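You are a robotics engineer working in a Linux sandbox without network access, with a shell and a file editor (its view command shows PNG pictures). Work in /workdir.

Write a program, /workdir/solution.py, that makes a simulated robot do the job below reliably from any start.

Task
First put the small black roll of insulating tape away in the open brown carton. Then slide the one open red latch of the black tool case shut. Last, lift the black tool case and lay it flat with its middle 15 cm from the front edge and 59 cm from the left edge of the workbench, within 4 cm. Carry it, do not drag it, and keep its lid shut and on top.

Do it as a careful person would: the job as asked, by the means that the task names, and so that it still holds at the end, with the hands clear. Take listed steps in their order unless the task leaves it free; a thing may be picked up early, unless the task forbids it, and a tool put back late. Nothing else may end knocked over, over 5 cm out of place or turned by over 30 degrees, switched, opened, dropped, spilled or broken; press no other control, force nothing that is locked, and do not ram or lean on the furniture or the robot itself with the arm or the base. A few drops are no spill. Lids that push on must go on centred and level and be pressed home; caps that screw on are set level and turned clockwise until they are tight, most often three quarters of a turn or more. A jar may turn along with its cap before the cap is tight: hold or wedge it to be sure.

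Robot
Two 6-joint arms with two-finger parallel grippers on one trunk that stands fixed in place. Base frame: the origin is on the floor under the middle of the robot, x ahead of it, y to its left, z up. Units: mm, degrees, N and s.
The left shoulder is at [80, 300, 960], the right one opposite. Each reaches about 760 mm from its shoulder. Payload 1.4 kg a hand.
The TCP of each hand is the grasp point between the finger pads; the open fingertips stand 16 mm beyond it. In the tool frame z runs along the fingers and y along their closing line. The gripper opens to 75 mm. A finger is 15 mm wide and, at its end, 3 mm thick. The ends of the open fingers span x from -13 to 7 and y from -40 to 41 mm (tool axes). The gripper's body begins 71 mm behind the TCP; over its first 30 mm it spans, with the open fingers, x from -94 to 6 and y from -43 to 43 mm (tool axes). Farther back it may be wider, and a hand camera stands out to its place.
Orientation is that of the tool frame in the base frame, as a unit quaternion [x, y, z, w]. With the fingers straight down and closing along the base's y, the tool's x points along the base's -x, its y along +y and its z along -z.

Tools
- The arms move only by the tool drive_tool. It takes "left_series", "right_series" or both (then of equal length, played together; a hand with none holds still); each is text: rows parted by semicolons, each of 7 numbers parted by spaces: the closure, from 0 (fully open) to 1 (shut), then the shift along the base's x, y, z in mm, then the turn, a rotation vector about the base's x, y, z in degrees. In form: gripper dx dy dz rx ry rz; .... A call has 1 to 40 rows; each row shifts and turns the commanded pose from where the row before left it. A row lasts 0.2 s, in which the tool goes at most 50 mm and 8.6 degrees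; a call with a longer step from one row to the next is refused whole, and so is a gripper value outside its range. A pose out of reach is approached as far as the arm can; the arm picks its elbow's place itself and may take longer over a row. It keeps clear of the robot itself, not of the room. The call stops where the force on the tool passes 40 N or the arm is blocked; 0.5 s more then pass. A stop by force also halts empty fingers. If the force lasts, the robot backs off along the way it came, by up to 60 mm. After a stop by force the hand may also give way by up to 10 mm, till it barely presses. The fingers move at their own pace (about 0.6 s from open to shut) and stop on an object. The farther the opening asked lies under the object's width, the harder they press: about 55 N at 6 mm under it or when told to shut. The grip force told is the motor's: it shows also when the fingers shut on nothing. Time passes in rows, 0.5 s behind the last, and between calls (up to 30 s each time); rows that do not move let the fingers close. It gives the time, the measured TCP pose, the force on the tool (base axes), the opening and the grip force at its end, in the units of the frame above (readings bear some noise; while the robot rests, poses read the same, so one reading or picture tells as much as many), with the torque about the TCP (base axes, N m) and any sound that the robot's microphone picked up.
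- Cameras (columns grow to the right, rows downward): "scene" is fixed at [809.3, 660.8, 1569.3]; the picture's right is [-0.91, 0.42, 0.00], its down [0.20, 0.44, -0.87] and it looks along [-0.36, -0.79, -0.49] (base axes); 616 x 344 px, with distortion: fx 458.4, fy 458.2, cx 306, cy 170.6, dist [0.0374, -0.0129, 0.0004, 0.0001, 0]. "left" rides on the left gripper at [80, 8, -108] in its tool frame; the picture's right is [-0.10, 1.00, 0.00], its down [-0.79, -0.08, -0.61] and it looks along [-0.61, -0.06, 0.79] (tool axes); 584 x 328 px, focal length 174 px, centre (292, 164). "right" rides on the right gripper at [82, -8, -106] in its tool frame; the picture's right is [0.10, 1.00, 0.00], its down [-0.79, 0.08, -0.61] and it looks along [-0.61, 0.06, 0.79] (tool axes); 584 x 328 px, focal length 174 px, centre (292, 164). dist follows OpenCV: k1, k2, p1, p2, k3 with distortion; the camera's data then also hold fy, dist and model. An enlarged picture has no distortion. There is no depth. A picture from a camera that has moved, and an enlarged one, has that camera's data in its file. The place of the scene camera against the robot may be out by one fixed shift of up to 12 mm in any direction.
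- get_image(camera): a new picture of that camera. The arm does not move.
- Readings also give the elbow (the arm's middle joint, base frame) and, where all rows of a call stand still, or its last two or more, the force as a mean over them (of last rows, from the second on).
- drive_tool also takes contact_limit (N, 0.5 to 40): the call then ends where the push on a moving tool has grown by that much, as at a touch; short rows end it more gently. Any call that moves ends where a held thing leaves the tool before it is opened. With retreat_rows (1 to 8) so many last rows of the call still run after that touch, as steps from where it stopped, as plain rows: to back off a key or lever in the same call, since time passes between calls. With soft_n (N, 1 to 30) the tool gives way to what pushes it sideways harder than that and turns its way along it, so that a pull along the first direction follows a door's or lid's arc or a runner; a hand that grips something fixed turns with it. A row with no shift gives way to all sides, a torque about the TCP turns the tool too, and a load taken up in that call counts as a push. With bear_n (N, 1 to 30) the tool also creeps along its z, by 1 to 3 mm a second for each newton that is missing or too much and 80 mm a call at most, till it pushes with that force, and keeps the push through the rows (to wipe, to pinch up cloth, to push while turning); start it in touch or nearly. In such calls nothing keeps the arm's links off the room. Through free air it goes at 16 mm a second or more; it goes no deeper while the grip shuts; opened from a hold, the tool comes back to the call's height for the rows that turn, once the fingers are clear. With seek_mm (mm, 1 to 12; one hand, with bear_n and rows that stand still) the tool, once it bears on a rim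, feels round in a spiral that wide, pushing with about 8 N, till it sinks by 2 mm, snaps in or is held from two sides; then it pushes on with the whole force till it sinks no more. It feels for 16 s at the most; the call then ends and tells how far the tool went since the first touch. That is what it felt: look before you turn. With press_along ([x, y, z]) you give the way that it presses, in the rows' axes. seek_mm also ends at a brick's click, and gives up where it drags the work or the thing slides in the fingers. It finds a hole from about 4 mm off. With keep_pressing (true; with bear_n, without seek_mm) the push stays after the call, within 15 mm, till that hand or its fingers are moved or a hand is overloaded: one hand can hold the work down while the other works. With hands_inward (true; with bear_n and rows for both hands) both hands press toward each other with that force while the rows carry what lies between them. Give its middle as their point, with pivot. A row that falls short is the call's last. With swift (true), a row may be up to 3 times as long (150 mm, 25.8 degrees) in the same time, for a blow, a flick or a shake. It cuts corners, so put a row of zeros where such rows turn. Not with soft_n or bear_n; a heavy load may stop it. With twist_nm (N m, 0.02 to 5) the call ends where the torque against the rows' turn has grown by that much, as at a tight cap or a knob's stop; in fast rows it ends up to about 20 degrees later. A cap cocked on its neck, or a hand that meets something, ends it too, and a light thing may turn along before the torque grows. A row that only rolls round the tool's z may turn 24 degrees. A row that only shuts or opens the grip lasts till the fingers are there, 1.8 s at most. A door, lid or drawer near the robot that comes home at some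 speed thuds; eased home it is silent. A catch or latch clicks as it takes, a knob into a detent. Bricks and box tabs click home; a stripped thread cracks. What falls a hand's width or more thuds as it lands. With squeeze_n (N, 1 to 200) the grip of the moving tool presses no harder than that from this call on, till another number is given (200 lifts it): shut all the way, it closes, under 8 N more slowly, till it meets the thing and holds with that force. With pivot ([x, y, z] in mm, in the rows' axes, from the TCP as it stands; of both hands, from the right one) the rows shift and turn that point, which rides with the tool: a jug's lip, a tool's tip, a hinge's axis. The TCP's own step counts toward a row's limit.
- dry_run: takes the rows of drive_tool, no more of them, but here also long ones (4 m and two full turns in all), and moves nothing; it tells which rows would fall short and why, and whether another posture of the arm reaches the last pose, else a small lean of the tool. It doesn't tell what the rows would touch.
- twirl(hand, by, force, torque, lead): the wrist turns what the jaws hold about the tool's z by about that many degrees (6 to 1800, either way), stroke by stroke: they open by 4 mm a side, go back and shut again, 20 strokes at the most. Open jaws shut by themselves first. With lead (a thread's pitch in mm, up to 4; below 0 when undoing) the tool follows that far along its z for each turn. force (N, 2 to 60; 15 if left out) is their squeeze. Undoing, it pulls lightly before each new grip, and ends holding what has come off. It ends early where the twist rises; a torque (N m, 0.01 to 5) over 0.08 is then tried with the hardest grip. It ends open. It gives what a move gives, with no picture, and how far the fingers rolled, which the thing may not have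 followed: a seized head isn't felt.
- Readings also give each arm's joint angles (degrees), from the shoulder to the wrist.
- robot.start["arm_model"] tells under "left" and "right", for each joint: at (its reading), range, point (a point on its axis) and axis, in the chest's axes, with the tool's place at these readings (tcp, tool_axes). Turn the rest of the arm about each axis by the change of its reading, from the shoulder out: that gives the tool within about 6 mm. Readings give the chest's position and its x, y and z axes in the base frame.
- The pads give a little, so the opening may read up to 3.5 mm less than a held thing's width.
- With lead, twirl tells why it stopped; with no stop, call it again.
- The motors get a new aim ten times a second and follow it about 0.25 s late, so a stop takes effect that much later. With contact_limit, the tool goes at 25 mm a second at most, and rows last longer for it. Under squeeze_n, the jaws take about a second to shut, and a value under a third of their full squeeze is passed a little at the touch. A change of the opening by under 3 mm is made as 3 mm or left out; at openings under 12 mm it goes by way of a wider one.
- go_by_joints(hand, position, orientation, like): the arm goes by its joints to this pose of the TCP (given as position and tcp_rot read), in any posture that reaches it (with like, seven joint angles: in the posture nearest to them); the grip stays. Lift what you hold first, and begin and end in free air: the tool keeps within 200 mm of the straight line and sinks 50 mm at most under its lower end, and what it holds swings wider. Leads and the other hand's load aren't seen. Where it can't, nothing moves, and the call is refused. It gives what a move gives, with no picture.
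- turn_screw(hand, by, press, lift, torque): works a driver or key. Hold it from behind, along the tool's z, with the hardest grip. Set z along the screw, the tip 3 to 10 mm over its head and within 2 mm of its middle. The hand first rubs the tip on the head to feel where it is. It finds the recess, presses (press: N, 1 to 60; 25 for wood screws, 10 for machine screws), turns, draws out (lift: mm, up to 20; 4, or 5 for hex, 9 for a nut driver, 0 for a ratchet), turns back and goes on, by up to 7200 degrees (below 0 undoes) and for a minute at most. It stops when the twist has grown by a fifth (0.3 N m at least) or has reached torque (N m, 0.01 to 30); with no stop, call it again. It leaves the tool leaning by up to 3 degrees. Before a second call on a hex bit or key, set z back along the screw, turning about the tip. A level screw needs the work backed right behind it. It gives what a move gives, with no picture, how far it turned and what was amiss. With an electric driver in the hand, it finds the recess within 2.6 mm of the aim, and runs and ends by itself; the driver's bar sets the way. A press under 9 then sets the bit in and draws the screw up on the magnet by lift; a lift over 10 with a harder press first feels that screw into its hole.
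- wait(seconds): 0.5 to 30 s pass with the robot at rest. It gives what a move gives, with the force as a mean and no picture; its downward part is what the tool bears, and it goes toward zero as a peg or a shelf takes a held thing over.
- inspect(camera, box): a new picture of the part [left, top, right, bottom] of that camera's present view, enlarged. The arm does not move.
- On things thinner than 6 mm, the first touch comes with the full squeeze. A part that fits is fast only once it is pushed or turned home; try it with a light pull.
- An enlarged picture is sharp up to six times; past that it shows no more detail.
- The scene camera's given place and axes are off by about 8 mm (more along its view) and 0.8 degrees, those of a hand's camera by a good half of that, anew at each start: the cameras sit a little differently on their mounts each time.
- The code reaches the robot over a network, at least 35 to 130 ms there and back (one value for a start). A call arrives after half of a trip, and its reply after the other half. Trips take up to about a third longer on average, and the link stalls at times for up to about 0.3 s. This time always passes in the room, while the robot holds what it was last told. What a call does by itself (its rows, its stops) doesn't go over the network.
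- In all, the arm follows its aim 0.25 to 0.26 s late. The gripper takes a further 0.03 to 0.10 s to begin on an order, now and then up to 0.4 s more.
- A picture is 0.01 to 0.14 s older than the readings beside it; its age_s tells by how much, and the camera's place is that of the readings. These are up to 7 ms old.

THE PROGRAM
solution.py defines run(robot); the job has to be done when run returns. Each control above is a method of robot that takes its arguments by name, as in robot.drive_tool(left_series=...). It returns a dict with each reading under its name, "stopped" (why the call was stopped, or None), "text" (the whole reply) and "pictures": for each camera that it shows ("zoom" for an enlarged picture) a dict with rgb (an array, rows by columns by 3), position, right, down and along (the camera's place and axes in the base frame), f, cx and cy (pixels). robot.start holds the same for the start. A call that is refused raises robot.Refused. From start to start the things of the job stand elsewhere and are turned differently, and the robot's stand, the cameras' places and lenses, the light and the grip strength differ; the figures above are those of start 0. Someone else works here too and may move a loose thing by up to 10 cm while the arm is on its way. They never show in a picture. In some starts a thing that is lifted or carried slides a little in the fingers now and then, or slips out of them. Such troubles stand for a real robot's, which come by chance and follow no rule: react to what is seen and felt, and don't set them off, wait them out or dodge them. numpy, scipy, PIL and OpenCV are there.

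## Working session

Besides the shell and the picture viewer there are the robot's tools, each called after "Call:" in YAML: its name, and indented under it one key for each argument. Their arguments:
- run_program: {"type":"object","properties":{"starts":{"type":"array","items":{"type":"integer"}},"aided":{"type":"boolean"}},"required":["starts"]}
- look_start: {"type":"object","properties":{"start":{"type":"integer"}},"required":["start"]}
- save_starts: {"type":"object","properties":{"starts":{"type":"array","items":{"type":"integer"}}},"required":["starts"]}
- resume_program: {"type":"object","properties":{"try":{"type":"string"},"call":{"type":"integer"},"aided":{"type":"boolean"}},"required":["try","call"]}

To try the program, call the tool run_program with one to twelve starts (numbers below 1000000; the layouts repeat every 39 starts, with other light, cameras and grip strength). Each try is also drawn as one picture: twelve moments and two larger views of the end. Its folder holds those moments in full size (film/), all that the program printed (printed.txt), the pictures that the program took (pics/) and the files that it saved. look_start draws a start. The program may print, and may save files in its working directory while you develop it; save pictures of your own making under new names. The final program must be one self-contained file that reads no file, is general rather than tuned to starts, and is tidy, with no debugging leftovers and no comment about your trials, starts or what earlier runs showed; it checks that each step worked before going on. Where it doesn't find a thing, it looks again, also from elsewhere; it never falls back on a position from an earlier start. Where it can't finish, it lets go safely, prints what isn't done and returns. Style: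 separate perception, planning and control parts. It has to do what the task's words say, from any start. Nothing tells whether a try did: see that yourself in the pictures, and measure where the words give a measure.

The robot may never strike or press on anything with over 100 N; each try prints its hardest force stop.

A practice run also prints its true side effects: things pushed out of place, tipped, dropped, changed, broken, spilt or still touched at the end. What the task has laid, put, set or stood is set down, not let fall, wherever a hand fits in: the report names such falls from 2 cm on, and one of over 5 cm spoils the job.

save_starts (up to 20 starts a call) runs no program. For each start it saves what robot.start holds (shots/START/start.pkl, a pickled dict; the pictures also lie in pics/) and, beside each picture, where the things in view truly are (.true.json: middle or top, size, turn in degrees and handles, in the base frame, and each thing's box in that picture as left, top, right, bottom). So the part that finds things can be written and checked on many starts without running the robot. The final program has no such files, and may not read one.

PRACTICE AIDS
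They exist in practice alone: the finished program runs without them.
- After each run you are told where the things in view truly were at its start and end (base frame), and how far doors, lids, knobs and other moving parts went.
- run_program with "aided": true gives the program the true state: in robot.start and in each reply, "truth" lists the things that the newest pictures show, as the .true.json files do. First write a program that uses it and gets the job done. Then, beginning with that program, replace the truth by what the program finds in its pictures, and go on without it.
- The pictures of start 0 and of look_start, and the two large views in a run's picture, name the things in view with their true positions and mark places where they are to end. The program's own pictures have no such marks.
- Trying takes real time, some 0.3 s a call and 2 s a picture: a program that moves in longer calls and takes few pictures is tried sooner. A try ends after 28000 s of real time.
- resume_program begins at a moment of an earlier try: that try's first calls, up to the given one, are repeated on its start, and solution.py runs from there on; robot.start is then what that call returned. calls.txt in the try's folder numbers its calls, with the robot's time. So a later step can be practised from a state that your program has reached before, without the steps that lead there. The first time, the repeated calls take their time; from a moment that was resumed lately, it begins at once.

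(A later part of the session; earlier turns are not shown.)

```bash
cd /workdir; cat src/a_head.py src/b_engine.py
```

```text
"""Put the tape away in the carton, slide the open latch shut and carry the tool case to its place.

Units are mm, degrees, N and s. Places are in the robot's base frame unless a name says otherwise.
The parts are: geometry, perception, planning, control and the job itself.
"""
from contextlib import contextmanager, suppress
from dataclasses import dataclass, replace
from itertools import chain, islice, product

import cv2
import numpy as np
from scipy.spatial.transform import Rotation

# ======================================================================================================
# Geometry
# ======================================================================================================
X, Y, Z = np.eye(3)


def vec(*values):
    return np.array(values, float)


def unit(v):
    return v / np.maximum(np.linalg.norm(v, axis=-1, keepdims=True), 1e-9)


def turn(rotvec):
    """The rotation matrix (or matrices) of a rotation vector in degrees."""
    return Rotation.from_rotvec(np.radians(rotvec)).as_matrix()


def rotvec_of(matrix):
    return np.degrees(Rotation.from_matrix(matrix).as_rotvec())


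def wrapped(angle):
    return (angle + 180) % 360 - 180


def bearing(v):
    return np.degrees(np.arctan2(v[1], v[0]))


def heading(angle):
    return vec(np.cos(np.radians(angle)), np.sin(np.radians(angle)), 0)


@dataclass(frozen=True)
class Pose:
    p: np.ndarray
    R: np.ndarray

    def apply(self, points):
        return np.asarray(points, float) @ self.R.T + self.p

    def local(self, points):
        return (np.asarray(points, float) - self.p) @ self.R

    def shifted(self, shift):
        return Pose(self.p + shift, self.R)

    def backed(self, distance):
        """The pose drawn back along its own z."""
        return self.shifted(-distance * self.R[:, 2])

    def __matmul__(self, other):
        return Pose(self.apply(other.p), self.R @ other.R)

    def inverse(self):
        return Pose(-self.p @ self.R, self.R.T)


# ======================================================================================================
# Perception: pictures, and fitting a known shape to them
# ======================================================================================================
SPOT, STEP, LINE = 0, 1, 2      # how often a cue's direction goes round when its mark is turned once


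def blurred(image, sigma):
    return cv2.GaussianBlur(image, (0, 0), sigma)


def saturated(field, knee):
    return field / (np.linalg.norm(field, axis=-1, keepdims=True) + knee)


def gradient(image, sigma=0.8):
    smooth = blurred(image, sigma)
    return np.dstack([cv2.Sobel(smooth, -1, 1, 0, scale=1 / 8), cv2.Sobel(smooth, -1, 0, 1, scale=1 / 8)])


def as_spots(image):
    return np.dstack([image, np.zeros_like(image)])


class View:
    """A picture with its camera. Its cues are fields of 2-vectors that marks of a shape are matched to."""

    def __init__(self, picture, pivot=None):
        self.rgb = np.asarray(picture["rgb"], np.float32)
        self.camera = Pose(vec(*picture["position"]),
                           np.array([picture["right"], picture["down"], picture["along"]], float).T)
        self.focal = vec(picture["f"], picture.get("fy") or picture["f"])
        self.centre = vec(picture["cx"], picture["cy"])
        self.radial = vec(*picture["dist"][:2]) if picture.get("dist") is not None else np.zeros(2)
        self.pivot = self.camera.p if pivot is None else pivot      # its errors of direction turn about this
        self.size = vec(*self.rgb.shape[1::-1])
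        self.clear = np.ones(self.rgb.shape[:2], np.float32)
        self.light = np.log(self.rgb.mean(axis=2) + 12)
        self.fields = {}

    def project(self, points):
        local = self.camera.local(points)
        flat = local[..., :2] / np.maximum(local[..., 2:], 1)
        if self.radial.any():
            r2 = np.minimum((flat ** 2).sum(axis=-1, keepdims=True), 1)
            flat = flat * (1 + r2 * (self.radial[0] + r2 * self.radial[1]))
        return flat * self.focal + self.centre

    def on_level(self, pixels, height):
        rays = np.insert((pixels - self.centre) / self.focal, 2, 1, axis=-1) @ self.camera.R.T
        return self.camera.p + rays * (height - self.camera.p[2]) / rays[..., 2:]

    def placed(self, values):
        """Origins and axes at which things appear, for rows of a Sighting's values."""
        lean = turn(values[:, 4:])
        origins = np.einsum("hij,hj->hi", lean, values[:, :3] - self.pivot) + self.pivot
        return origins, lean @ turn(values[:, 3:4] * Z)

    def seen_pose(self, values):
        (p,), (R,) = self.placed(values[None])
        return Pose(p, R)

    def pixels_per_mm(self, point):
        return self.focal[0] / max(self.camera.local(point)[2], 60)

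    def hide(self, solids):
        """Leave out what lies behind these convex sets of points."""
        for points in solids:
            points = points[self.camera.local(points)[:, 2] > 5]
            if len(points) > 2:
                cv2.fillConvexPoly(self.clear, cv2.convexHull(self.project(points).astype(np.int32)), 0)
        self.clear = cv2.erode(self.clear, np.ones((7, 7)))
        self.fields.clear()

    def read(self, image, pixels):
        grid = pixels.reshape(-1, pixels.shape[-2], 2).astype(np.float32)
        return cv2.remap(image, grid, None, cv2.INTER_LINEAR).reshape(pixels.shape[:-1] + image.shape[2:])

    def field(self, cue, blur):
        key = cue, round(2 * np.log2(blur)) if blur > 0.7 else None
        if key not in self.fields:
            if key[1] is None:
                self.fields[key] = (cue.measure(self) * self.clear[..., None]).astype(np.float32)
            else:
                sigma, sharp = 2 ** (key[1] / 2), self.field(cue, 0)
                band = blurred(sharp, sigma) - blurred(sharp, 3 * sigma + 2)
                self.fields[key] = band * float(np.hypot(1.2, sigma / 1.2))
        return self.fields[key]

    def redness(self):
        r, g, b = np.moveaxis(self.rgb, 2, 0)
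        return np.clip(((r - np.maximum(g, b)) / (r + 30) - 0.22) / 0.2, 0, 1)

    def brownness(self):
        r, g, b = np.moveaxis(self.rgb, 2, 0)
        warm = np.clip(((r - b) / (r + 15) - 0.2) / 0.15, 0, 1)
        return warm * np.clip((g - b) / (np.abs(r - b) + 1) / 0.15 - 1.5, 0, 1)


@dataclass(frozen=True)
class Cue:
    order: int
    measure: callable


def dark_lines(view):
    total = 0
    for sigma in (0.9, 1.8):
        smooth = blurred(view.light, sigma) * sigma ** 2
        xx, yy, xy = (cv2.Sobel(smooth, -1, *order, scale=1 / 4) for order in ((2, 0), (0, 2), (1, 1)))
        total = total + np.dstack([xx - yy, 2 * xy]) * (xx + yy > 0)[..., None]
    return saturated(total, 0.01 + np.median(np.abs(total[total != 0])))


def any_edges(view):
    field = 0
    for channel in np.moveaxis(np.log(view.rgb + 20), 2, 0):
        gx, gy = np.moveaxis(gradient(channel), 2, 0)
        field = field + np.dstack([gx * gx - gy * gy, 2 * gx * gy]) / 3
    return saturated(field, 0.03 ** 2)


def white_print(view):
    ground = cv2.medianBlur(view.rgb.mean(axis=2).astype(np.uint8), 21)
    return as_spots(np.clip((np.log((view.rgb.min(axis=2) + 12) / (ground + 12.0)) - 0.1) / 0.3, 0, 1))


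DARK_LINE = Cue(LINE, dark_lines)
EDGE = Cue(LINE, any_edges)
WHITE = Cue(SPOT, white_print)
RED = Cue(SPOT, lambda view: as_spots(view.redness()))
TO_LIGHT = Cue(STEP, lambda view: saturated(gradient(view.light), 0.06))
TO_RED = Cue(STEP, lambda view: saturated(gradient(view.redness()), 0.1))
TO_BROWN = Cue(STEP, lambda view: saturated(gradient(view.brownness()), 0.1))


@dataclass(frozen=True)
class Marks:
    """Points of a shape, in its own frame, at which a cue is expected to run along the tangents."""
    cue: Cue
    points: np.ndarray
    tangents: np.ndarray
    weight: float = 1.0

    def where(self, keep):
        return replace(self, points=self.points[keep], tangents=self.tangents[keep])

    def rising_to(self, side, eye):
        """For a step cue: the same marks, with the cue's value higher on that side of them."""
        sense = np.sign((np.cross(side, self.tangents) * (eye - self.points)).sum(axis=1, keepdims=True))
        return replace(self, tangents=self.tangents * sense)


def marks_along(cue, corners, spacing, weight=1.0):
    corners = np.array(corners, float)
    run = np.append(0, np.cumsum(np.linalg.norm(np.diff(corners, axis=0), axis=1)))
    count = max(1, round(run[-1] / spacing))
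    at = (np.arange(count) + 0.5) * run[-1] / count
    points = np.stack([np.interp(at, run, column) for column in corners.T], axis=1)
    return Marks(cue, points, unit(np.diff(corners, axis=0))[np.searchsorted(run, at) - 1], weight)


def joined(marks):
    """One set of marks for each cue and weight."""
    groups = {}
    for m in marks:
        if len(m.points):
            groups.setdefault((m.cue, m.weight), []).append(m)
    return [Marks(cue, np.vstack([m.points for m in ms]), np.vstack([m.tangents for m in ms]), weight)
            for (cue, weight), ms in groups.items()]


@dataclass(frozen=True)
class Sighting:
    """A level thing as a camera finds it: x, y, z, yaw, and the rotation vector of the camera's error."""
    values: np.ndarray
    match: float = 0.0

    @property
    def p(self):
        return self.values[:3]

    @property
    def yaw(self):
        return self.values[3]

    @property
    def lean(self):
        return self.values[4:]

    @property
    def pose(self):
        return Pose(self.p, turn(Z * self.yaw))

    def as_read(self, pose):
        """What the hand that saw this has to read in order to truly stand at the pose."""
        return Pose(pose.p, turn(self.lean) @ pose.R)


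def sighting(p, yaw=0.0, lean=(0, 0, 0)):
    return Sighting(vec(*p, yaw, *lean))


class Fit:
    """Fits a shape to one view. A shape is a function from the eye's place in its frame to its marks."""

    def __init__(self, view, shape, guess, spread):
        self.view, self.shape = view, shape
        self.mean, self.spread = guess.values, np.maximum(spread, 1e-3)
        self.scale = view.pixels_per_mm(guess.p) * max(0.4, unit(view.camera.p - guess.p)[2])
        self.marks = self.marks_at(self.mean)

    def marks_at(self, values):
        """The marks as seen with these values; those that come out short in the picture count less."""
        pose = self.view.seen_pose(values)
        marks = joined(self.shape(pose.local(self.view.camera.p)))
        lengths = [np.linalg.norm(self.view.project(pose.apply(m.points + m.tangents))
                                  - self.view.project(pose.apply(m.points)), axis=1) for m in marks]
        usual = np.percentile(np.concatenate(lengths), 75) + 1e-9
        return [replace(m, weight=m.weight * np.clip(length / usual, 0.05, 1)) for m, length in zip(marks, lengths)]

    def seen(self, marks, placed):
        """Pixels and unit normals (as complex numbers) of the marks, for many placings at once."""
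        shift, R = placed
        ends = np.vstack([marks.points, marks.points + marks.tangents]) @ R.transpose(0, 2, 1) + shift[:, None]
        pixels, ahead = np.split(self.view.project(ends), 2, axis=1)
        tangent = (ahead - pixels) @ np.array([1, 1j])
        return pixels, 1j * tangent / (np.abs(tangent) + 1e-9)

    def response(self, cue, pixels, normals, blur):
        field = self.view.read(self.view.field(cue, blur), pixels)
        wanted = normals ** cue.order
        return np.minimum(field[..., 0] * wanted.real + field[..., 1] * wanted.imag, 1)

    def scores(self, values, blur):
        placed = self.view.placed(values)
        total = sum(self.response(m.cue, *self.seen(m, placed), blur) @ m.weight for m in self.marks)
        doubt = (((values - self.mean) / self.spread) ** 2).sum(axis=1)
        return total / sum(m.weight.sum() for m in self.marks) - 0.002 * doubt

    def search(self, rng, tries, blur_mm, last_blur_mm, seeds=12):
        """The best of many random placings, each improved by ever smaller random steps."""
        values = self.mean + self.spread * rng.standard_normal((tries, 7))
        values[0] = self.mean
        values = values[np.argsort(-self.scores(values, blur_mm * self.scale))[:seeds]]
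        extent = max(np.linalg.norm(m.points, axis=1).max() for m in self.marks)
        lever = np.linalg.norm(self.mean[:3] - self.view.pivot) + extent
        for blur in np.geomspace(blur_mm, last_blur_mm, 8):
            step = np.minimum(self.spread / 2, blur * vec(0.7, 0.7, 0.5, 60 / extent, *[35 / lever] * 3))
            trials = values[:, None] + step * rng.standard_normal((len(values), 16, 7))
            trials[:, 0] = values
            scores = self.scores(trials.reshape(-1, 7), blur * self.scale).reshape(len(values), -1)
            values = trials[np.arange(len(values)), scores.argmax(axis=1)]
        order = np.argsort(-scores.max(axis=1))
        return list(zip(scores.max(axis=1)[order], values[order]))

    def refine(self, values, reaches=(7, 5, 4, 3, 2, 2)):
        """Least squares on the distances from the marks to their cues across them, within so many pixels."""
        self.marks = self.marks_at(values)
        for reach in reaches:
            offsets = np.linspace(-reach, reach, 4 * reach + 1)
            placed = self.view.placed(np.vstack([values, values + 0.01 * np.eye(7)]))
            matrix, right = np.diag(self.spread ** -2), (self.mean - values) / self.spread ** 2
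            for m in (m for m in self.marks if m.cue.order != SPOT):
                pixels, normals = self.seen(m, placed)
                across = np.stack([normals[0].real, normals[0].imag], axis=1)
                profile = self.response(m.cue, pixels[0] + offsets[:, None, None] * across, normals[0], 0)
                pull = np.maximum(profile, 0) ** 4 * np.exp(-(offsets[:, None] / reach) ** 2)
                miss = offsets @ pull / (pull.sum(axis=0) + 1e-9)
                trust = m.weight * np.maximum(profile.max(axis=0), 0) ** 2 / (1 + (2 * miss / reach) ** 2) / 2
                slopes = ((pixels[1:] - pixels[0]) * across).sum(axis=2) / 0.01
                matrix, right = matrix + (slopes * trust) @ slopes.T, right + slopes @ (trust * miss)
            values = values + np.linalg.solve(matrix, right)
        return Sighting(values, self.match(values))

    def match(self, values):
        """The mean response of the marks that are in sight; less where over half of them are not."""
        placed = self.view.placed(values[None])
        total = shown = whole = 0
        for m in self.marks:
            pixels, normals = self.seen(m, placed)
            total += self.response(m.cue, pixels, normals, 0.8)[0] @ m.weight
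            shown += self.view.read(self.view.clear, pixels)[0] @ m.weight
            whole += m.weight.sum()
        return float(total / max(shown, whole / 2) - 0.001 * (((values - self.mean) / self.spread) ** 2).sum())


def best_fits(view, shape, guesses, spread, tries=1500, blur_mm=10.0, keep=4):
    """Sightings of the shape near the guesses, the best first."""
    rng = np.random.default_rng(0)
    found = []
    for guess in guesses:
        fit = Fit(view, shape, guess, vec(*spread))
        for count, blur in ((tries, blur_mm), (2 * tries, blur_mm / 2)):
            found += [(score, values, fit) for score, values in fit.search(rng, count, blur, blur_mm / 5)]
    distinct = []
    for _, values, fit in sorted(found, key=lambda item: -item[0]):
        if all(np.abs(values - other)[:4].max() > 1.5 * blur_mm for other, _ in distinct) and len(distinct) < keep:
            distinct.append((values, fit))
    return sorted((fit.refine(values) for values, fit in distinct), key=lambda s: -s.match)
```

```bash
cd /workdir; cat src/c_shapes.py src/d_cameras.py
```

```text
# ======================================================================================================
# Perception: the shapes of the things
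# ======================================================================================================
# The tool case: origin at its middle, x from the handle to the hinge.
CASE_HALF = vec(140, 150, 38)
RIB_SPANS = ((-64, -30), (-15, 19), (34, 68), (83, 113))
RIB_HALF_LENGTH, RIB_CORNER, RIB_LINE_Z = 119.5, 9, 36.5
LATCH_TRAVEL, LATCH_HALF_LENGTH, LATCH_HALF_HEIGHT, LATCH_PROUD = 26, 15, 17, 3


def latch_track(side):
    """Middle of the shut latch's face, the way it opens and the face's normal; side is 1 (left) or -1."""
    return vec(-118, 106 * side, 0), vec(0.5, 0.866 * side, 0), vec(-0.866, 0.5 * side, 0)


def rounded_rectangle(x_span, half_y, radius, z):
    centres = ((x_span[1] - radius, half_y - radius), (x_span[0] + radius, half_y - radius),
               (x_span[0] + radius, radius - half_y), (x_span[1] - radius, radius - half_y))
    corners = [vec(*centre, z) + radius * heading(90 * quarter + angle)
               for quarter, centre in enumerate(centres) for angle in (0, 30, 60, 90)]
    return corners + corners[:1]


def case_shape(eye):
    marks = [marks_along(WHITE, [(-45.5, -30, 38), (-45.5, 30, 38)], 6, 3.0)]
    for span in RIB_SPANS:
        outline = rounded_rectangle(span, RIB_HALF_LENGTH, RIB_CORNER, RIB_LINE_Z)
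        long_sides, ends = marks_along(DARK_LINE, outline, 16), marks_along(DARK_LINE, outline, 5)
        marks += [long_sides.where(np.abs(long_sides.points[:, 1]) < 108), ends.where(np.abs(ends.points[:, 1]) > 110)]
    for side in (1, -1):
        middle, way, normal = latch_track(side)
        if unit(eye - middle) @ normal > 0.1:
            track = np.array([middle - 10 * way, middle + (LATCH_TRAVEL + 10) * way])
            marks.append(marks_along(RED, track, 6, 2.0))
    return marks


def latch_shape(side):
    """The outline of a latch: origin at the middle of its face, axes as the case's."""
    def shape(eye):
        _, way, normal = latch_track(side)
        halves, marks = (LATCH_HALF_LENGTH * way, LATCH_HALF_HEIGHT * Z), []
        for (out, along), sign in product((halves, halves[::-1]), (1, -1)):
            flank_seen = (eye - sign * out) @ (sign * out) > 0
            middle = sign * out - LATCH_PROUD * flank_seen * normal
            marks.append(marks_along(TO_RED, [middle - along, middle + along], 2.5).rising_to(-sign * out, eye))
        return marks
    return shape


# The gripper, in the tool frame. A finger is a wedge with a straight edge on the camera's side.
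FULL_OPENING = 75.0


def finger_corners(side, opening):
    """The straight face's outer and inner edge and the slanted edge, each from the tip back."""
    edges = ([(6.2, 40.2, 16), (6.2, 45.2, -13), (6.2, 62.1, -51), (6.2, 62.1, -61.5)],
             [(6.2, 37.4, 16), (6.2, 43.1, -61.5)],
             [(6, 37.4, 15.5), (-5.5, 37.4, 15.5), (-49.4, 40.6, -30.3), (-80, 43, -61.5)])
    return [(np.array(edge) - Y * (FULL_OPENING - opening) / 2) * vec(1, side, 1) for edge in edges]


def fingers_shape(opening):
    def shape(_eye):
        lines = []
        for side, heel in ((1, -61.5), (-1, -68.2)):
            outer, inner, slanted = finger_corners(side, opening)
            lines += [outer, inner, slanted[:3], [(6.2, edge[-1, 1], heel) for edge in (outer, inner)]]
        return [marks_along(EDGE, line, 3) for line in lines]
    return shape


def box_corners(low, high):
    return np.array(list(product(*zip(low, high))), float)


def gripper_solids(opening):
    """Convex parts of the gripper that hide things from its camera."""
    width = 25 + opening / 2
    fingers = [np.vstack(finger_corners(side, opening)) for side in (1, -1)]
    return fingers + [box_corners((-80, -width, -69), (6, -width + 60, -62)),
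                      box_corners((-80, -45, -130), (0, 45, -72))]


# The carton: origin at the middle of its foot. Each panel is a corner and the two edges from it.
CARTON_HALF, CARTON_HEIGHT = vec(50, 55), 68


def carton_panels():
    (x, y), z = CARTON_HALF, CARTON_HEIGHT
    walls = [((-x, side * y, 0), (2 * x, 0, 0), (0, 0, z)) for side in (1, -1)]
    walls += [((side * x, -y, 0), (0, 2 * y, 0), (0, 0, z)) for side in (1, -1)]
    flaps = [((-x, y - 1, z), (2 * x, 0, 0), (0, 21, 66)), ((x - 1, -46, z), (0, 92, 0), (-4, 0, 37))]
    return np.array(walls + flaps + [((-x, -y, 0), (2 * x, 0, 0), (0, 2 * y, 0))], float)


def first_hit(panels, eye, points):
    """How far each ray from the eye goes until it meets a panel, as a share of the way to its point."""
    rays = points - eye
    share = np.full(len(points), np.inf)
    for corner, a, b in panels:
        normal = np.cross(a, b)
        t = (corner - eye) @ normal / (rays @ normal + 1e-9)
        at = eye + t[:, None] * rays - corner
        inside = (np.abs(at @ a / (a @ a) - 0.5) < 0.5) & (np.abs(at @ b / (b @ b) - 0.5) < 0.5) & (t > 0)
        share = np.where(inside, np.minimum(share, t), share)
    return share


def carton_shape(eye):
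    panels = carton_panels()
    lines = {}
    for corner, a, b in panels[:-1]:
        ring = [corner, corner + a, corner + a + b, corner + b, corner]
        lines.update({tuple(np.round((p + q) / 8)): (p, q) for p, q in zip(ring, ring[1:])})
    (edges,) = joined([marks_along(EDGE, line, 8) for line in lines.values()])
    edges = edges.where((1 - first_hit(panels, eye, edges.points)) * np.linalg.norm(eye) < 5)
    aside = unit(np.cross(edges.tangents, eye - edges.points))
    ahead, behind = (np.isfinite(first_hit(panels, eye, edges.points + 3 * sign * aside)) for sign in (1, -1))
    outline = replace(edges, cue=TO_BROWN).rising_to(aside * np.where(ahead, 1, -1)[:, None], eye)
    return [outline.where(ahead != behind), replace(edges, weight=0.6).where(ahead & behind)]


def brown_patches(view, height):
    """Places of the carton-sized brown patches, taken at that height; the largest first."""
    mask = cv2.morphologyEx(((view.brownness() > 0.5) & (view.clear > 0)).astype(np.uint8), cv2.MORPH_OPEN, np.ones((3, 3)))
    _, _, stats, centres = cv2.connectedComponentsWithStats(mask)
    patches = []
    for area, centre in zip(stats[1:, cv2.CC_STAT_AREA], centres[1:]):
        place = view.on_level(centre, height)
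        size = np.sqrt(area) / view.pixels_per_mm(place)
        if view.camera.local(place)[2] > 0 and 45 < size < 260:
            patches.append((size, place))
    return [place for _, place in sorted(patches, key=lambda patch: -patch[0])]


# The tape: origin at its middle.
TAPE_RADIUS, HOLE_RADIUS, TAPE_HALF_HEIGHT = 24, 14.5, 8


def tape_shape(eye):
    near = bearing(eye)
    wide = np.degrees(np.arccos(TAPE_RADIUS / max(np.hypot(*eye[:2]), TAPE_RADIUS + 5)))

    def arc(radius, z, low, high, sense):
        corners = [radius * heading(near + angle) + z * Z for angle in np.linspace(low, high, 25)]
        marks = marks_along(TO_LIGHT, corners, 4)
        return marks.rising_to(sense * marks.points * vec(1, 1, 0), eye)

    marks = [arc(TAPE_RADIUS, -TAPE_HALF_HEIGHT, -wide, wide, 1), arc(TAPE_RADIUS, TAPE_HALF_HEIGHT, -wide, wide, -1),
             arc(HOLE_RADIUS, TAPE_HALF_HEIGHT, 60, 300, 1),
             replace(arc(TAPE_RADIUS, TAPE_HALF_HEIGHT, wide, 360 - wide, 1), cue=EDGE, weight=0.3)]
    for angle in (near - wide, near + wide):
        side = TAPE_RADIUS * heading(angle)
        upright = marks_along(TO_LIGHT, [side - TAPE_HALF_HEIGHT * Z, side + TAPE_HALF_HEIGHT * Z], 3)
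        marks.append(upright.rising_to(side, eye))
    return marks


# The workbench: origin at the front left corner of its top. A light band runs round its dark mat.
BAND_WIDTH, BAND_HEIGHT = 4, 31


def bench_corner_shape(eye):
    marks = []
    for outward, run, spacing in ((-X, -330 * Y, 6), (Y, 250 * X, 4)):
        inner, outer = -BAND_WIDTH * outward, -BAND_HEIGHT * (eye @ outward > 0) * Z
        for edge, to_band in ((inner, outer - inner), (outer, inner - outer)):
            marks.append(marks_along(TO_LIGHT, [edge + 0.03 * run, edge + run], spacing).rising_to(to_band, eye))
        marks.append(marks_along(WHITE, [(inner + outer) / 2, (inner + outer) / 2 + run], spacing))
    return marks


# ======================================================================================================
# Perception: the cameras
# ======================================================================================================
@dataclass(frozen=True)
class Kind:
    name: str
    shape: callable
    half: tuple             # of a box round it
    least_match: float
    blur: float


CASE = Kind("tool case", case_shape, (140, 150, 38), 0.17, 10)
CARTON = Kind("carton", carton_shape, (110, 110, 130), 0.21, 8)
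TAPE = Kind("tape", tape_shape, (45, 45, 25), 0.3, 5)
LATCHES = {side: Kind("latch", latch_shape(side), (25, 25, 25), 0.25, 5) for side in (1, -1)}
BENCH_CORNER = Kind("workbench's corner", bench_corner_shape, (250, 330, 30), 0.3, 7)
SURE_MATCH = 0.3


class Camera:
    """A camera that stands still."""

    def __init__(self, robot, name):
        self.robot, self.name = robot, name
        self.lens = View(robot.start["pictures"][name])

    def picture(self, points=None):
        """A new picture, enlarged round the points where they fill only a part of it."""
        if points is not None:
            pixels = np.clip(self.lens.project(points), 0, self.lens.size)
            share = max((np.ptp(pixels, axis=0) / self.lens.size).max(), 1 / 6)
            if share < 0.85:
                size = share * self.lens.size
                low = np.clip((pixels.min(axis=0) + pixels.max(axis=0) - size) / 2, 0, self.lens.size - size)
                box = [int(edge) for edge in (*low, *(low + size))]
                return self.robot.inspect(camera=self.name, box=box)["pictures"]["zoom"]
        return self.robot.get_image(camera=self.name)["pictures"][self.name]

    def view(self, points=None):
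        return View(self.picture(points))

    def view_of(self, kind, place, doubt):
        reach = vec(*kind.half) + 1.5 * doubt * vec(1, 1, 0.3)
        return self.view(place + box_corners(-reach, reach))


class HandCamera(Camera):
    """A camera on a hand. Its true place on the hand is found from where it sees the fingers."""

    def __init__(self, robot, hand):
        super().__init__(robot, hand.side)
        self.hand = hand
        self.given_mount = self.mount = hand.pose.inverse() @ self.lens.camera
        self.mount_match = 0.0
        self.calibrate(robot.start["pictures"][self.name])

    def calibrate(self, picture=None):
        view, shape = View(picture or self.picture()), fingers_shape(self.hand.opening)
        view.camera, view.pivot = self.given_mount, self.given_mount.p
        best = best_fits(view, shape, [sighting((0, 0, 0))], (4, 4, 4, 0, 0.3, 0.3, 0.3), blur_mm=3)[0]
        if best.match > self.mount_match:
            self.mount, self.mount_match = view.seen_pose(best.values).inverse() @ self.given_mount, best.match

    def view(self, points=None):
        self.lens.camera = self.hand.pose @ self.mount
        view = View(self.picture(points))
        tool = view.camera @ self.given_mount.inverse()
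        view.camera, view.pivot = tool @ self.mount, tool.p
        view.hide([tool.apply(solid) for solid in gripper_solids(self.hand.opening)])
        return view


def find(view, kind, guesses, spread, tries=3000):
    """The best sighting near the guesses, or None. Spread: across, in height, in yaw and in lean."""
    across, height, yaw, lean = spread
    best = best_fits(view, kind.shape, guesses, (across, across, height, yaw, lean, lean, lean), tries, kind.blur)[0]
    return best if best.match >= kind.least_match else None


def find_widely(view, kind, last, height_spread, lean_spread):
    """The carton or the case, wherever it may have been moved to from its last sighting."""
    if kind is CARTON:
        places = [place for place in brown_patches(view, last.p[2] + 50) if np.linalg.norm(place - last.p) < 250]
        return find_carton_at(view, places, last.p[2], (20, height_spread, 8, lean_spread), last.lean)
    guesses = [sighting(last.p + vec(x, y, 0), last.yaw, last.lean) for x, y in product((-50, 50), repeat=2)]
    return find(view, kind, guesses, (35, height_spread, 10, lean_spread), 6000)


def find_again(view, kind, last, spread):
    """A sighting near the last one. Where that is weak or has shifted, a wide search may find a better one."""
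    near = find(view, kind, [last], spread)
    if near and near.match > SURE_MATCH and np.linalg.norm(near.p - last.p) < 15:
        return near
    far = find_widely(view, kind, last, spread[1], spread[3])
    better = far and (not near or far.match > near.match and np.abs(far.values - near.values).max() > 10)
    return far if better else near


def find_carton_at(view, places, height, spread, lean=(0, 0, 0)):
    guesses = [sighting((*place[:2], height), yaw, lean) for place in places[:3] for yaw in range(0, 360, 20)]
    return find(view, CARTON, guesses, spread, 400) if guesses else None


def tape_guesses(around, case_height, lean=(0, 0, 0)):
    """The tape near that place, on the case's lid or on the bench."""
    return [sighting((*around[:2], case_height + level + TAPE_HALF_HEIGHT), 0, lean)
            for level in (CASE_HALF[2], -CASE_HALF[2])]


def search(camera, kind, places, guesses_at, spread, tries, sure):
    """Look closely at one place after the other, till a sighting is sure. Gives the best one, or None."""
    best = None
    for place in places:
        found = find(camera.view_of(kind, place, spread[0]), kind, guesses_at(place), spread, tries)
        if found and (best is None or found.match > best.match):
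            best = found
        if best and best.match > sure:
            break
    return best


def search_corner(view, around):
    guesses = [sighting(around + vec(x, y, 0)) for x, y in product(range(-80, 81, 40), range(-75, 76, 50))]
    return find(view, BENCH_CORNER, guesses, (22, 4, 0.3, 1.5), 400)


def search_case(camera, corner, first_places):
    grid = [corner + vec(x, y, CASE_HALF[2]) for y in (-600, -750, -450, -900) for x in (300, 180)]
    return search(camera, CASE, first_places + grid, lambda place: [sighting(place, yaw) for yaw in (0, -25, 25)],
                  (45, 4, 8, 0.3), 6000, 0.3)


def search_tape(camera, around, case_height):
    grid = [around + vec(x, y, 0) for x, y in product((0, -170, 170), repeat=2)]
    return search(camera, replace(TAPE, least_match=0.35), grid, lambda place: tape_guesses(place, case_height),
                  (70, 3, 0, 0.3), 15000, 0.45)


def search_carton(camera, corner, spread):
    view = camera.view()
    places = [place for place in brown_patches(view, corner[2] + 50)
              if -60 < place[0] - corner[0] < 660 and place[1] < corner[1] + 60]
    return find_carton_at(view, places, corner[2], spread)


def tape_lies_in(view, carton):
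    """Whether a tape's worth of something that is not brown shows through the carton's opening."""
    pose = view.seen_pose(carton.values)
    points = np.array(list(product(range(-40, 41, 2), range(-44, 45, 2), [35.0])))
    points = points[first_hit(carton_panels(), pose.local(view.camera.p), points) > 1]
    if not len(points):
        return False
    dark = ((view.brownness() < 0.2) * view.clear).astype(np.float32)
    dark = cv2.erode(dark, np.ones((3, 3)))
    return 4 * view.read(dark, view.project(pose.apply(points))).sum() > 400


def latch_slide(eye, case, side):
    """How far the latch stands open, and its sighting; None where it is not seen."""
    middle, way, _ = latch_track(side)
    guesses = [sighting(case.pose.apply(middle + slide * way), case.yaw, case.lean) for slide in (0, 13, 26)]
    latch = find(eye.view_of(LATCHES[side], guesses[1].p, 12), LATCHES[side], guesses, (4, 2, 0, 0.2), 500)
    return latch and ((case.pose.local(latch.p) - middle) @ way, latch)


def sag_of_held_case(before, after, case, handle):
    """How far the case's hinge has sunk against the hand between two of its views, judged by the lid's edges."""
    edges = before.field(EDGE, 2)
    pixels = np.argwhere(np.linalg.norm(edges, axis=2) > 0.25)[::3, ::-1]
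    lid = case.pose.local(before.on_level(pixels, case.p[2] + CASE_HALF[2]))
    keep = (np.abs(lid[:, :2] - vec(15, 45)) < vec(105, 100)).all(axis=1)
    lid, edges = lid[keep], edges[pixels[keep, 1], pixels[keep, 0]]
    carried = after.camera @ before.camera.inverse() @ case.pose

    def likeness(way):
        swing, drop = way
        moved = (lid - handle) @ turn(swing * Y).T + handle - drop * Z
        return (edges * after.read(after.field(EDGE, 2), after.project(carried.apply(moved)))).sum()

    swing, drop = max(product(np.arange(-6, 15, 0.5), range(-4, 26)), key=likeness)
    if likeness((swing, drop)) < 0.4 * (edges ** 2).sum():
        return np.inf
    return drop + (CASE_HALF[0] - handle[0]) * np.sin(np.radians(max(swing, 0)))
```

```bash
cd /workdir; cat src/e_plan.py src/g_control.py
```

```text
# ======================================================================================================
# Planning: what the arm reaches, and what it would touch
# ======================================================================================================
BENCH_HEIGHT = 900
JOINT_MARGINS = vec(5, 5, 18, 4, 6, 3)      # kept from the ends of the ranges, shoulder to wrist
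JOINT_STIFFNESS = vec(80, 80, 80, 12, 12, 12)       # N m per radian


def pointing(azimuth, tilt, roll=0.0):
    """Fingers leaning forward from straight down toward the azimuth; at roll 0 they close level."""
    return turn(Z * azimuth) @ turn(-Y * tilt) @ np.diag([-1.0, 1, -1]) @ turn(Z * roll)


class Arm:
    def __init__(self, start, side):
        model = start["arm_model"][side]
        chest = Pose(vec(*start["chest position"]), np.array(start["chest axes"], float).T)
        self.used = [i for i, axis in enumerate(model["axis"]) if np.any(axis)]
        self.rest, ranges, points, axes = (np.array(model[key], float)[self.used]
                                           for key in ("at", "range", "point", "axis"))
        self.low, self.high = ranges[:, 0] + JOINT_MARGINS, ranges[:, 1] - JOINT_MARGINS
        self.points, self.axes = chest.apply(points), unit(axes) @ chest.R.T
        tool_axes = Rotation.from_matrix(np.array(model["tool_axes"], float).T).as_matrix()
        self.tool = chest @ Pose(vec(*model["tcp"]), tool_axes)

    def azimuth_to(self, point):
        return bearing(point - self.points[0])

    def chain(self, joints):
        """The tool's pose, and a point and the axis of each joint."""
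        link, points, axes = Pose(np.zeros(3), np.eye(3)), [], []
        for point, axis, R in zip(self.points, self.axes, turn(self.axes * (joints - self.rest)[:, None])):
            points.append(link.apply(point))
            axes.append(link.R @ axis)
            link = link @ Pose(point - R @ point, R)
        return link @ self.tool, np.array(points), np.array(axes)

    def pose(self, joints):
        return self.chain(joints)[0]

    def nearest(self, pose, seed=None):
        """The joints that come nearest to the pose, and what they miss it by."""
        joints = vec(0, 30, 80, 30, 90, 0) if seed is None else seed
        for _ in range(30):
            tool, points, axes = self.chain(joints)
            error = np.append(pose.p - tool.p, 200 * np.radians(rotvec_of(pose.R @ tool.R.T)))
            slopes = np.hstack([np.cross(axes, tool.p - points), 200 * axes])
            step = np.degrees(np.linalg.solve(slopes @ slopes.T + 20 * np.eye(6), slopes @ error))
            before, joints = joints, np.clip(joints + step / max(1, np.abs(step).max() / 30), self.low, self.high)
            if np.abs(joints - before).max() < 0.02:
                break
        return joints, np.linalg.norm(error)

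    def solve(self, pose, seed=None):
        joints, miss = self.nearest(pose, seed)
        return joints if miss < 0.5 else None

    def straining(self, pose, force, at):
        """The aim under which the soft joints stand at the pose and exert the force at a point of the tool frame."""
        joints, _ = self.nearest(pose)
        tool, points, axes = self.chain(joints)
        torques = np.cross(axes, tool.apply(at) - points) @ force / 1000
        return pose @ tool.inverse() @ self.pose(joints + np.degrees(torques / JOINT_STIFFNESS))


def beads(corners, spacing, radius):
    points = np.vstack([marks_along(None, corners, spacing).points, corners])
    return np.column_stack([points, np.full(len(points), radius)])


def hand_spheres(opening):
    """Spheres (x, y, z, radius) that cover the hand, in the tool frame."""
    spheres = [beads([(-44, 0, -100), (-44, 0, -170)], 20, 32), beads([(-15, -8, -122), (80, -8, -122)], 8, 8),
               [(86, -8, -115, 22)]]
    for side in (1, -1):
        outer, _, slanted = finger_corners(side, opening)
        heel = outer[-1, 1]
        spheres += [beads(outer, 6, 0.5), beads(slanted + Y * side * 2, 6, 1.5),
                    beads([(6, heel, -66), (-40, heel, -66), slanted[-1]], 8, 4),
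                    beads([outer[0] - X * 6, (-40, heel, -55)], 8, 2)]
    for x in (0, -28, -58, -87):
        spheres += [beads([(x, -37, z), (x, 37, z)], 8, 7) for z in (-77, -94)]
    return np.vstack(spheres)


def block(pose, low, high):
    """A box that spans from low to high in the frame of the pose."""
    low, high = vec(*low), vec(*high)
    return Pose(pose.apply((low + high) / 2), pose.R), (high - low) / 2


def case_blocks(case):
    blocks = [block(case, (-83, -150, -38), CASE_HALF), block(case, (-141, -60, -12), (-117, 60, 12))]
    for side in (1, -1):
        middle, way, normal = latch_track(side)
        ear = case @ Pose(middle, np.column_stack([way, normal, np.cross(way, normal)]))
        blocks += [block(ear, (-42, -40, -22), (50, -LATCH_PROUD, 22)), block(ear, (-38, -40, -34), (50, -9, 34))]
    return blocks


def carton_blocks(carton):
    blocks = [block(carton, (*-CARTON_HALF, 0), (*CARTON_HALF, 10))]
    for corner, a, b in carton_panels()[:-1]:
        frame = carton @ Pose(corner, np.column_stack([unit(a), unit(b), unit(np.cross(a, b))]))
        blocks.append(block(frame, (0, 0, -2), (np.linalg.norm(a), np.linalg.norm(b), 2)))
    return blocks


class Room:
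    """Boxes that the arm has to keep off."""

    def __init__(self, arm, blocks):
        self.arm = arm
        self.centres, self.axes = (np.array([getattr(pose, part) for pose, _ in blocks]) for part in "pR")
        self.halves = np.array([half for _, half in blocks])

    def gap(self, spheres):
        beyond = np.abs((spheres[None, :, :3] - self.centres[:, None]) @ self.axes) - self.halves[:, None]
        distance = np.linalg.norm(np.maximum(beyond, 0), axis=2) + np.minimum(beyond.max(axis=2), 0)
        return (distance - spheres[:, 3]).min()

    def hand_gap(self, pose, hand):
        return self.gap(np.column_stack([pose.apply(hand[:, :3]), hand[:, 3]]))

    def arm_gap(self, joints, hand):
        tool, points, axes = self.arm.chain(joints)
        links = [points[4] + 15 * unit(points[4] - points[5]), *np.linspace(points[2], points[3], 7)]
        return min(self.hand_gap(tool, hand), self.gap(np.column_stack([links, np.full(len(links), 42)])))

    def passable(self, path, hand, margin):
        """Whether the path keeps the margin; near its ends it need keep no more than they do."""
        places = np.array([self.arm.pose(joints).p for joints in path])
        needed = np.full(len(path), float(margin))
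        for end in (0, -1):
            away = np.linalg.norm(places - places[end], axis=1)
            needed = np.minimum(needed, self.arm_gap(path[end], hand) - 4 + 0.2 * away)
        order = np.argsort(np.abs(np.arange(len(path)) - len(path) / 2))
        return all(self.arm_gap(path[i], hand) >= needed[i] for i in order)

    def route(self, start, goal, hand, margin=40):
        """Joint steps from start to goal: straight if that is free, else by the shortest free detour."""
        def through(*stops):
            legs = [np.linspace(a, b, 2 + int(np.abs((b - a) * vec(1, 1, 1, 0.7, 0.5, 0.4)).max() / 2))[1:]
                    for a, b in zip(stops, stops[1:])]
            return np.vstack([stops[0], *legs])

        rng = np.random.default_rng(0)
        swerves = rng.standard_normal((400, 6)) * vec(10, 14, 14, 16, 10, 20) * np.linspace(0.3, 2, 400)[:, None]
        detours = np.clip(start + (goal - start) * rng.uniform(0, 1, (400, 1)) + swerves, self.arm.low, self.arm.high)
        for wanted in (margin, margin / 2):
            options = ([start, stop, goal] for stop in detours if self.arm_gap(stop, hand) > wanted)
            for stops in chain([[start, goal]], options):
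                if self.passable(path := through(*stops), hand, wanted):
                    return path
        return None

    def reach(self, pose, hand, least_gap):
        """The joints for the pose, if it can be taken with that gap."""
        joints = self.arm.solve(pose)
        return joints if joints is not None and self.arm_gap(joints, hand) >= least_gap else None


def bench_blocks(corner):
    """The bench, and the strip along its back where loose things may lie."""
    frame = Pose(corner, np.eye(3))
    return [block(frame, (0, -1700, -60), (660, 0, 0)), block(frame, (250, -420, 0), (660, 0, 46))]


def behind_tips(hand):
    return hand[hand[:, 2] < -20]


# ======================================================================================================
# Planning: where to look from, and how to hold and place the tape
# ======================================================================================================
SHUT_HAND = hand_spheres(0)
WALL_OPENING, RELEASE_OPENING = 30, 23
NEST = vec(-2, -16, 24 + TAPE_HALF_HEIGHT)      # in the carton: the tape's middle when it rests on the spacers
ENTRY_SWINGS = (11, 7.5, 4, 0)                  # the shoulder's lift on the way down into the carton
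SPARE_REACH = 15                                # kept in hand for what a closer look may change


def look_postures(room, target, distance, hand):
    """Joints from which the hand's camera sees the target clear of the fingers, from several sides."""
    for swing, roll, aside in ((0, 0, 0), (0, 95, -0.45), (30, 0, 0), (0, -95, 0.45), (-30, 0, 0)):
        in_tool = vec(80, 0, -108) + distance * unit(vec(-0.21, aside, 0.98))
        turns = (pointing(room.arm.azimuth_to(target) + swing, tilt, roll) for tilt in range(10, 70, 4))
        postures = (room.reach(Pose(target - R @ in_tool, R), hand, 35) for R in turns)
        yield from islice((joints for joints in postures if joints is not None), 1)


def outside_grip(azimuth, tilt):
    """The hand round the tape, from the tape's middle."""
    R = pointing(azimuth, tilt)
    return Pose(3 * Z - 8 * R[:, 2], R)


def wall_grip(azimuth, tilt, side):
    """The hand with one finger in the tape's hole, from the tape's middle."""
    R = pointing(azimuth, tilt)
    tips = 16 * heading(azimuth + 90 * side) + (6 * np.sin(np.radians(tilt)) - 3) * Z
    return Pose(tips - 16 * R[:, 2], R)


def hook_grip(azimuth, tilt, roll, along):
    """The shut fingers on their side, where they reach farthest, with their tips just over the tape's hole."""
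    R = pointing(azimuth, tilt, roll)
    return Pose(along * heading(azimuth) + (TAPE_HALF_HEIGHT + 7) * Z - 16 * R[:, 2], R)


def grip_in_reach(room, tape, grips, hand, least_gap):
    """The first of the grips that the arm reaches with some room to spare, or else the one with most room."""
    options = []
    for grip in grips:
        pose = tape.as_read(grip.shifted(tape.p))
        joints = room.arm.solve(pose.shifted(8 * heading(room.arm.azimuth_to(pose.p)) + 8 * Z))
        if joints is not None:
            options.append((room.hand_gap(grip.shifted(tape.p), behind_tips(hand)), grip))
            if options[-1][0] > 10:
                break
    gap, grip = max(options, key=lambda option: option[0], default=(-1, None))
    return grip if gap > least_gap else None


def free_spot(room, corner):
    """A place for the tape near the bench's front and the arm, with room round it."""
    spots = [vec(corner[0] + 70, room.arm.points[0, 1] - aside, BENCH_HEIGHT + TAPE_HALF_HEIGHT)
             for aside in (40, 100, 160, -20, 220, -80)]
    return max(spots, key=lambda spot: min(room.gap(np.array([[*spot[:2], BENCH_HEIGHT + 110, 0]])), 105))


def holding_tape(hand, grip):
    """The hand's spheres with those of the tape that it holds."""
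    ring = beads([16 * heading(angle) for angle in range(0, 361, 30)], 20, TAPE_HALF_HEIGHT + 1)
    return np.vstack([hand, np.column_stack([grip.local(ring[:, :3]), ring[:, 3]])])


@dataclass(frozen=True)
class Stowing:
    """A way of putting the tape in: the grip's side, and values for tilt, azimuth, slant (2), shift (2) and rise."""
    side: int
    values: np.ndarray

    @property
    def grip(self):
        return wall_grip(0, self.values[0], self.side)

    def release_pose(self, carton, grip):
        _, azimuth, *slant, dx, dy, rise = self.values
        rise += TAPE_RADIUS * np.sin(np.radians(np.hypot(*slant)))
        return Pose(carton.pose.apply(NEST + vec(dx, dy, rise)), turn(vec(*slant, 0)) @ turn(Z * azimuth)) @ grip

    def entry(self, arm, carton, grip):
        """The joints on the way down to the release, and what they miss it by."""
        joints, miss = arm.nearest(carton.as_read(self.release_pose(carton, grip)))
        return [joints - vec(0, swing, 0, 0, 0, 0) for swing in ENTRY_SWINGS], miss


def plan_stowing(room, carton, earlier=None, grip=None):
    """The stowing that keeps the hand farthest from the carton, and that gap. A grip that is given is kept."""
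    azimuth = room.arm.azimuth_to(carton.p)
    low, high = vec(5, azimuth - 120, -14, -14, -2, -3, 4), vec(42, azimuth + 120, 14, 14, 2, 3, 11)
    hand, true_turn = hand_spheres(RELEASE_OPENING), turn(-carton.lean)
    spare = (0 if grip else SPARE_REACH) * heading(azimuth)
    farther = sighting(carton.p + spare, carton.yaw, carton.lean)

    def gap(stowing):
        postures, miss = stowing.entry(room.arm, farther, grip or stowing.grip)
        poses = [room.arm.pose(joints) for joints in postures[1:]]
        return min(room.hand_gap(Pose(pose.p - spare, true_turn @ pose.R), hand) for pose in poses) - 3 * miss

    def worth(stowing):
        return min(gap(stowing), 15) - 0.2 * np.hypot(*stowing.values[2:4]) - 0.35 * stowing.values[6]

    def improved(stowing, steps):
        best = worth(stowing)
        for size in np.linspace(1, 0.15, steps):
            change = size * rng.standard_normal(7) * vec(0 if grip else 4, 10, 4, 4, 1.5, 2, 2)
            trial = Stowing(stowing.side, np.clip(stowing.values + change, low, high))
            if (value := worth(trial)) > best:
                best, stowing = value, trial
        return stowing

    rng = np.random.default_rng(0)
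    if earlier is None:
        seeds = sorted((Stowing(side, values) for side in (1, -1) for values in rng.uniform(low, high, (60, 7))),
                       key=worth)
        earlier = max((improved(seed, 60) for seed in seeds[-4:]), key=worth)
    stowing = improved(earlier, 100)
    return stowing, gap(stowing)


# ======================================================================================================
# Planning: how to push the latch and carry the case
# ======================================================================================================
SHUT_TIPS = box_corners((-5.5, -3, 16), (6.2, 3, 16))
FINGER_EDGES = unit(np.array([(0, 0, -1), (-44, 0, -46)]))      # their directions from the tip back
THUMB_NEAR = (6, 12, 10)        # along, off and up: where the fingers wait before the latch
CASE_OPENING = 44
HANDLE_ROOT = vec(-125, 36, -14)        # where the fingers go down, a little way from the case's left ear
LEVEL_TILT, HANDLE_ROLL = 6, 102        # the hand with its pads flat on the handle
LIFT_HEIGHT, CARRY_HEIGHT, CARRY_STRIDE = 22, 32, 42
GOAL = vec(150, -590, CASE_HALF[2])     # from the bench's front left corner
FAR_SIGHT = 8 * X                       # the hand's camera sees the case about this much too far ahead


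def thumb_pose(side, R, along, off, up=6.0):
    """The shut fingers with their foremost corner at a place before a latch's face, from that face's middle."""
    _, way, normal = latch_track(side)
    tips = SHUT_TIPS @ R.T
    return Pose(along * way + off * normal + up * Z - tips[np.argmin(tips @ normal)], R)


def thumb_turns(room, case, latch, side):
    """Orientations of the hand, in the case's axes, with which only the fingertips meet the latch; the best first."""
    on_case, normal = Room(room.arm, case_blocks(case.pose)), latch_track(side)[2]
    options = []
    for azimuth, tilt, roll in product(range(-42, 51, 7), range(20, 61, 5), range(-95, 96, 10)):
        R = pointing(azimuth * side, tilt, roll)
        facing = unit(R @ vec(80, 0, -124)) @ normal
        leaning = (FINGER_EDGES @ R.T @ normal).min()
        if facing > 0.1 and leaning > 0.1:
            poses = [latch.pose @ thumb_pose(side, R, *at) for at in ((6, 0), (-LATCH_TRAVEL, 0), THUMB_NEAR)]
            gap = min(room.hand_gap(pose, SHUT_HAND) for pose in poses)
            if gap > 0 and on_case.hand_gap(poses[1], behind_tips(SHUT_HAND)) > 5:
                options.append((min(gap, 22) + 6 * facing + 25 * min(leaning, 0.4) - abs(azimuth) / 20, poses, R))
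    return (R for _, poses, R in sorted(options, key=lambda option: -option[0])
            if all(room.arm.solve(latch.as_read(pose)) is not None for pose in poses))


def case_grip(at, tilt):
    return Pose(at, pointing(0, tilt, HANDLE_ROLL))


def raised(pose, height):
    """The pose higher up, where the arm only reaches with the fingers leaning forward."""
    return Pose(pose.p + height * vec(-0.15, 0, 1), turn(-0.16 * height * Y) @ pose.R)


def least_tilt(arm, case, station, at):
    """The tilt nearest to level with which the arm reaches a point of the case when that stands at the station."""
    tilts = range(LEVEL_TILT, LEVEL_TILT + 20)
    return next((tilt for tilt in tilts if arm.solve(case.as_read(station @ case_grip(at, tilt))) is not None),
                tilts[-1])


def case_goal(arm, corner, carton):
    """The case's place, moved a little way from the carton where that is close."""
    room = Room(arm, carton_blocks(carton.pose))
    rim = [(-141, 68), (-91, 150), (140, 150)]
    case = np.vstack([beads([(x, y, z) for x, y in rim], 10, 0) for z in (-30, 0, 30, 70)])
    hand, grip = hand_spheres(CASE_OPENING), case_grip(HANDLE_ROOT + 10 * Y, LEVEL_TILT)
    for shift in (0, 4, 8, 12):
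        goal = Pose(corner + GOAL + FAR_SIGHT - shift * Y, np.eye(3))
        if min(room.hand_gap(goal, case), room.hand_gap(goal @ grip, behind_tips(hand))) > 22:
            break
    return goal.p


def carry_stations(case, goal):
    """The poses on the bench that the case passes over, each with its height above it. It ends square."""
    shift = (goal - case.p) * vec(1, 1, 0)
    shares = np.linspace(0, 1, 2 + int(np.linalg.norm(shift) / CARRY_STRIDE))
    return [(Pose(case.p + share * shift, turn(Z * case.yaw * (1 - share))), CARRY_HEIGHT if share else LIFT_HEIGHT)
            for share in shares]


# ======================================================================================================
# Control
# ======================================================================================================
FAST, SLOW = 36, 10         # mm a row; a row turns by a fifth as many degrees at the most
MOST_ROWS = 40
FREE_LAG = 40               # with more lag behind its aim, the hand is held up by something
FULL_SQUEEZE = 200


class Trouble(Exception):
    """A step did not go as planned."""


class Hand:
    """One arm with its gripper. The soft joints come to rest off the aim, so the aim is kept apart from the pose."""

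    def __init__(self, robot, side):
        self.robot, self.side, self.arm = robot, side, Arm(robot.start, side)
        self.reading = robot.start
        self.aim, self.closure, self.clicks = self.pose, 0.0, 0

    def read(self, name):
        return np.array(self.reading[f"{self.side}_{name}"], float)

    @property
    def pose(self):
        return Pose(self.read("position"), Rotation.from_quat(self.read("tcp_rot")).as_matrix())

    @property
    def joints(self):
        return self.read("joint angles")[self.arm.used]

    @property
    def opening(self):
        return float(self.read("gripper_width"))

    @property
    def stopped(self):
        return self.reading.get("stopped")

    def drive(self, aims, speed=FAST, **options):
        """Lead the aim through these poses. Tells whether the arm went all the way."""
        rows = []
        for last, aim in zip([self.aim, *aims], aims):
            step = np.append(aim.p - last.p, rotvec_of(aim.R @ last.R.T))
            count = int(max(np.linalg.norm(step[:3]), 5 * np.linalg.norm(step[3:])) / speed) + 1
            rows += [" ".join(f"{value:.3f}" for value in (self.closure, *step / count))] * count
        for first in range(0, len(rows), MOST_ROWS):
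            series = {f"{self.side}_series": "; ".join(rows[first:first + MOST_ROWS])}
            self.reading = self.robot.drive_tool(**series, **options)
            self.clicks += "click" in str(self.reading.get("heard"))
            if self.stopped or any("out of reach" in key for key in self.reading):
                self.aim = self.pose
                return False
        self.aim = aims[-1]
        return True

    def aims_for(self, poses):
        """The aims that lie off these poses as the present aim lies off the present pose."""
        pose = self.pose
        return [Pose(target.p + self.aim.p - pose.p, target.R @ pose.R.T @ self.aim.R) for target in poses]

    def move(self, poses, speed=FAST, tolerance=8.0, most_lag=FREE_LAG):
        """Go through the poses, and make up for what the joints leave of the last one."""
        for _ in range(4):
            if not self.drive(self.aims_for(poses), speed) and self.stopped:
                raise Trouble(f"the arm was {self.stopped}")
            poses = poses[-1:]
            miss = np.append(poses[0].p - self.pose.p, rotvec_of(poses[0].R @ self.pose.R.T))
            if np.linalg.norm(miss) < tolerance:
                return
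            if np.linalg.norm(self.aim.p - self.pose.p) > most_lag:
                self.drive([self.pose], SLOW)
                raise Trouble("something holds the hand up")

    def set_opening(self, opening, squeeze=FULL_SQUEEZE):
        self.closure = float(np.clip(1 - opening / FULL_OPENING, 0, 1))
        for _ in range(3):
            if self.drive([self.aim] * 4, squeeze_n=squeeze):
                break
```

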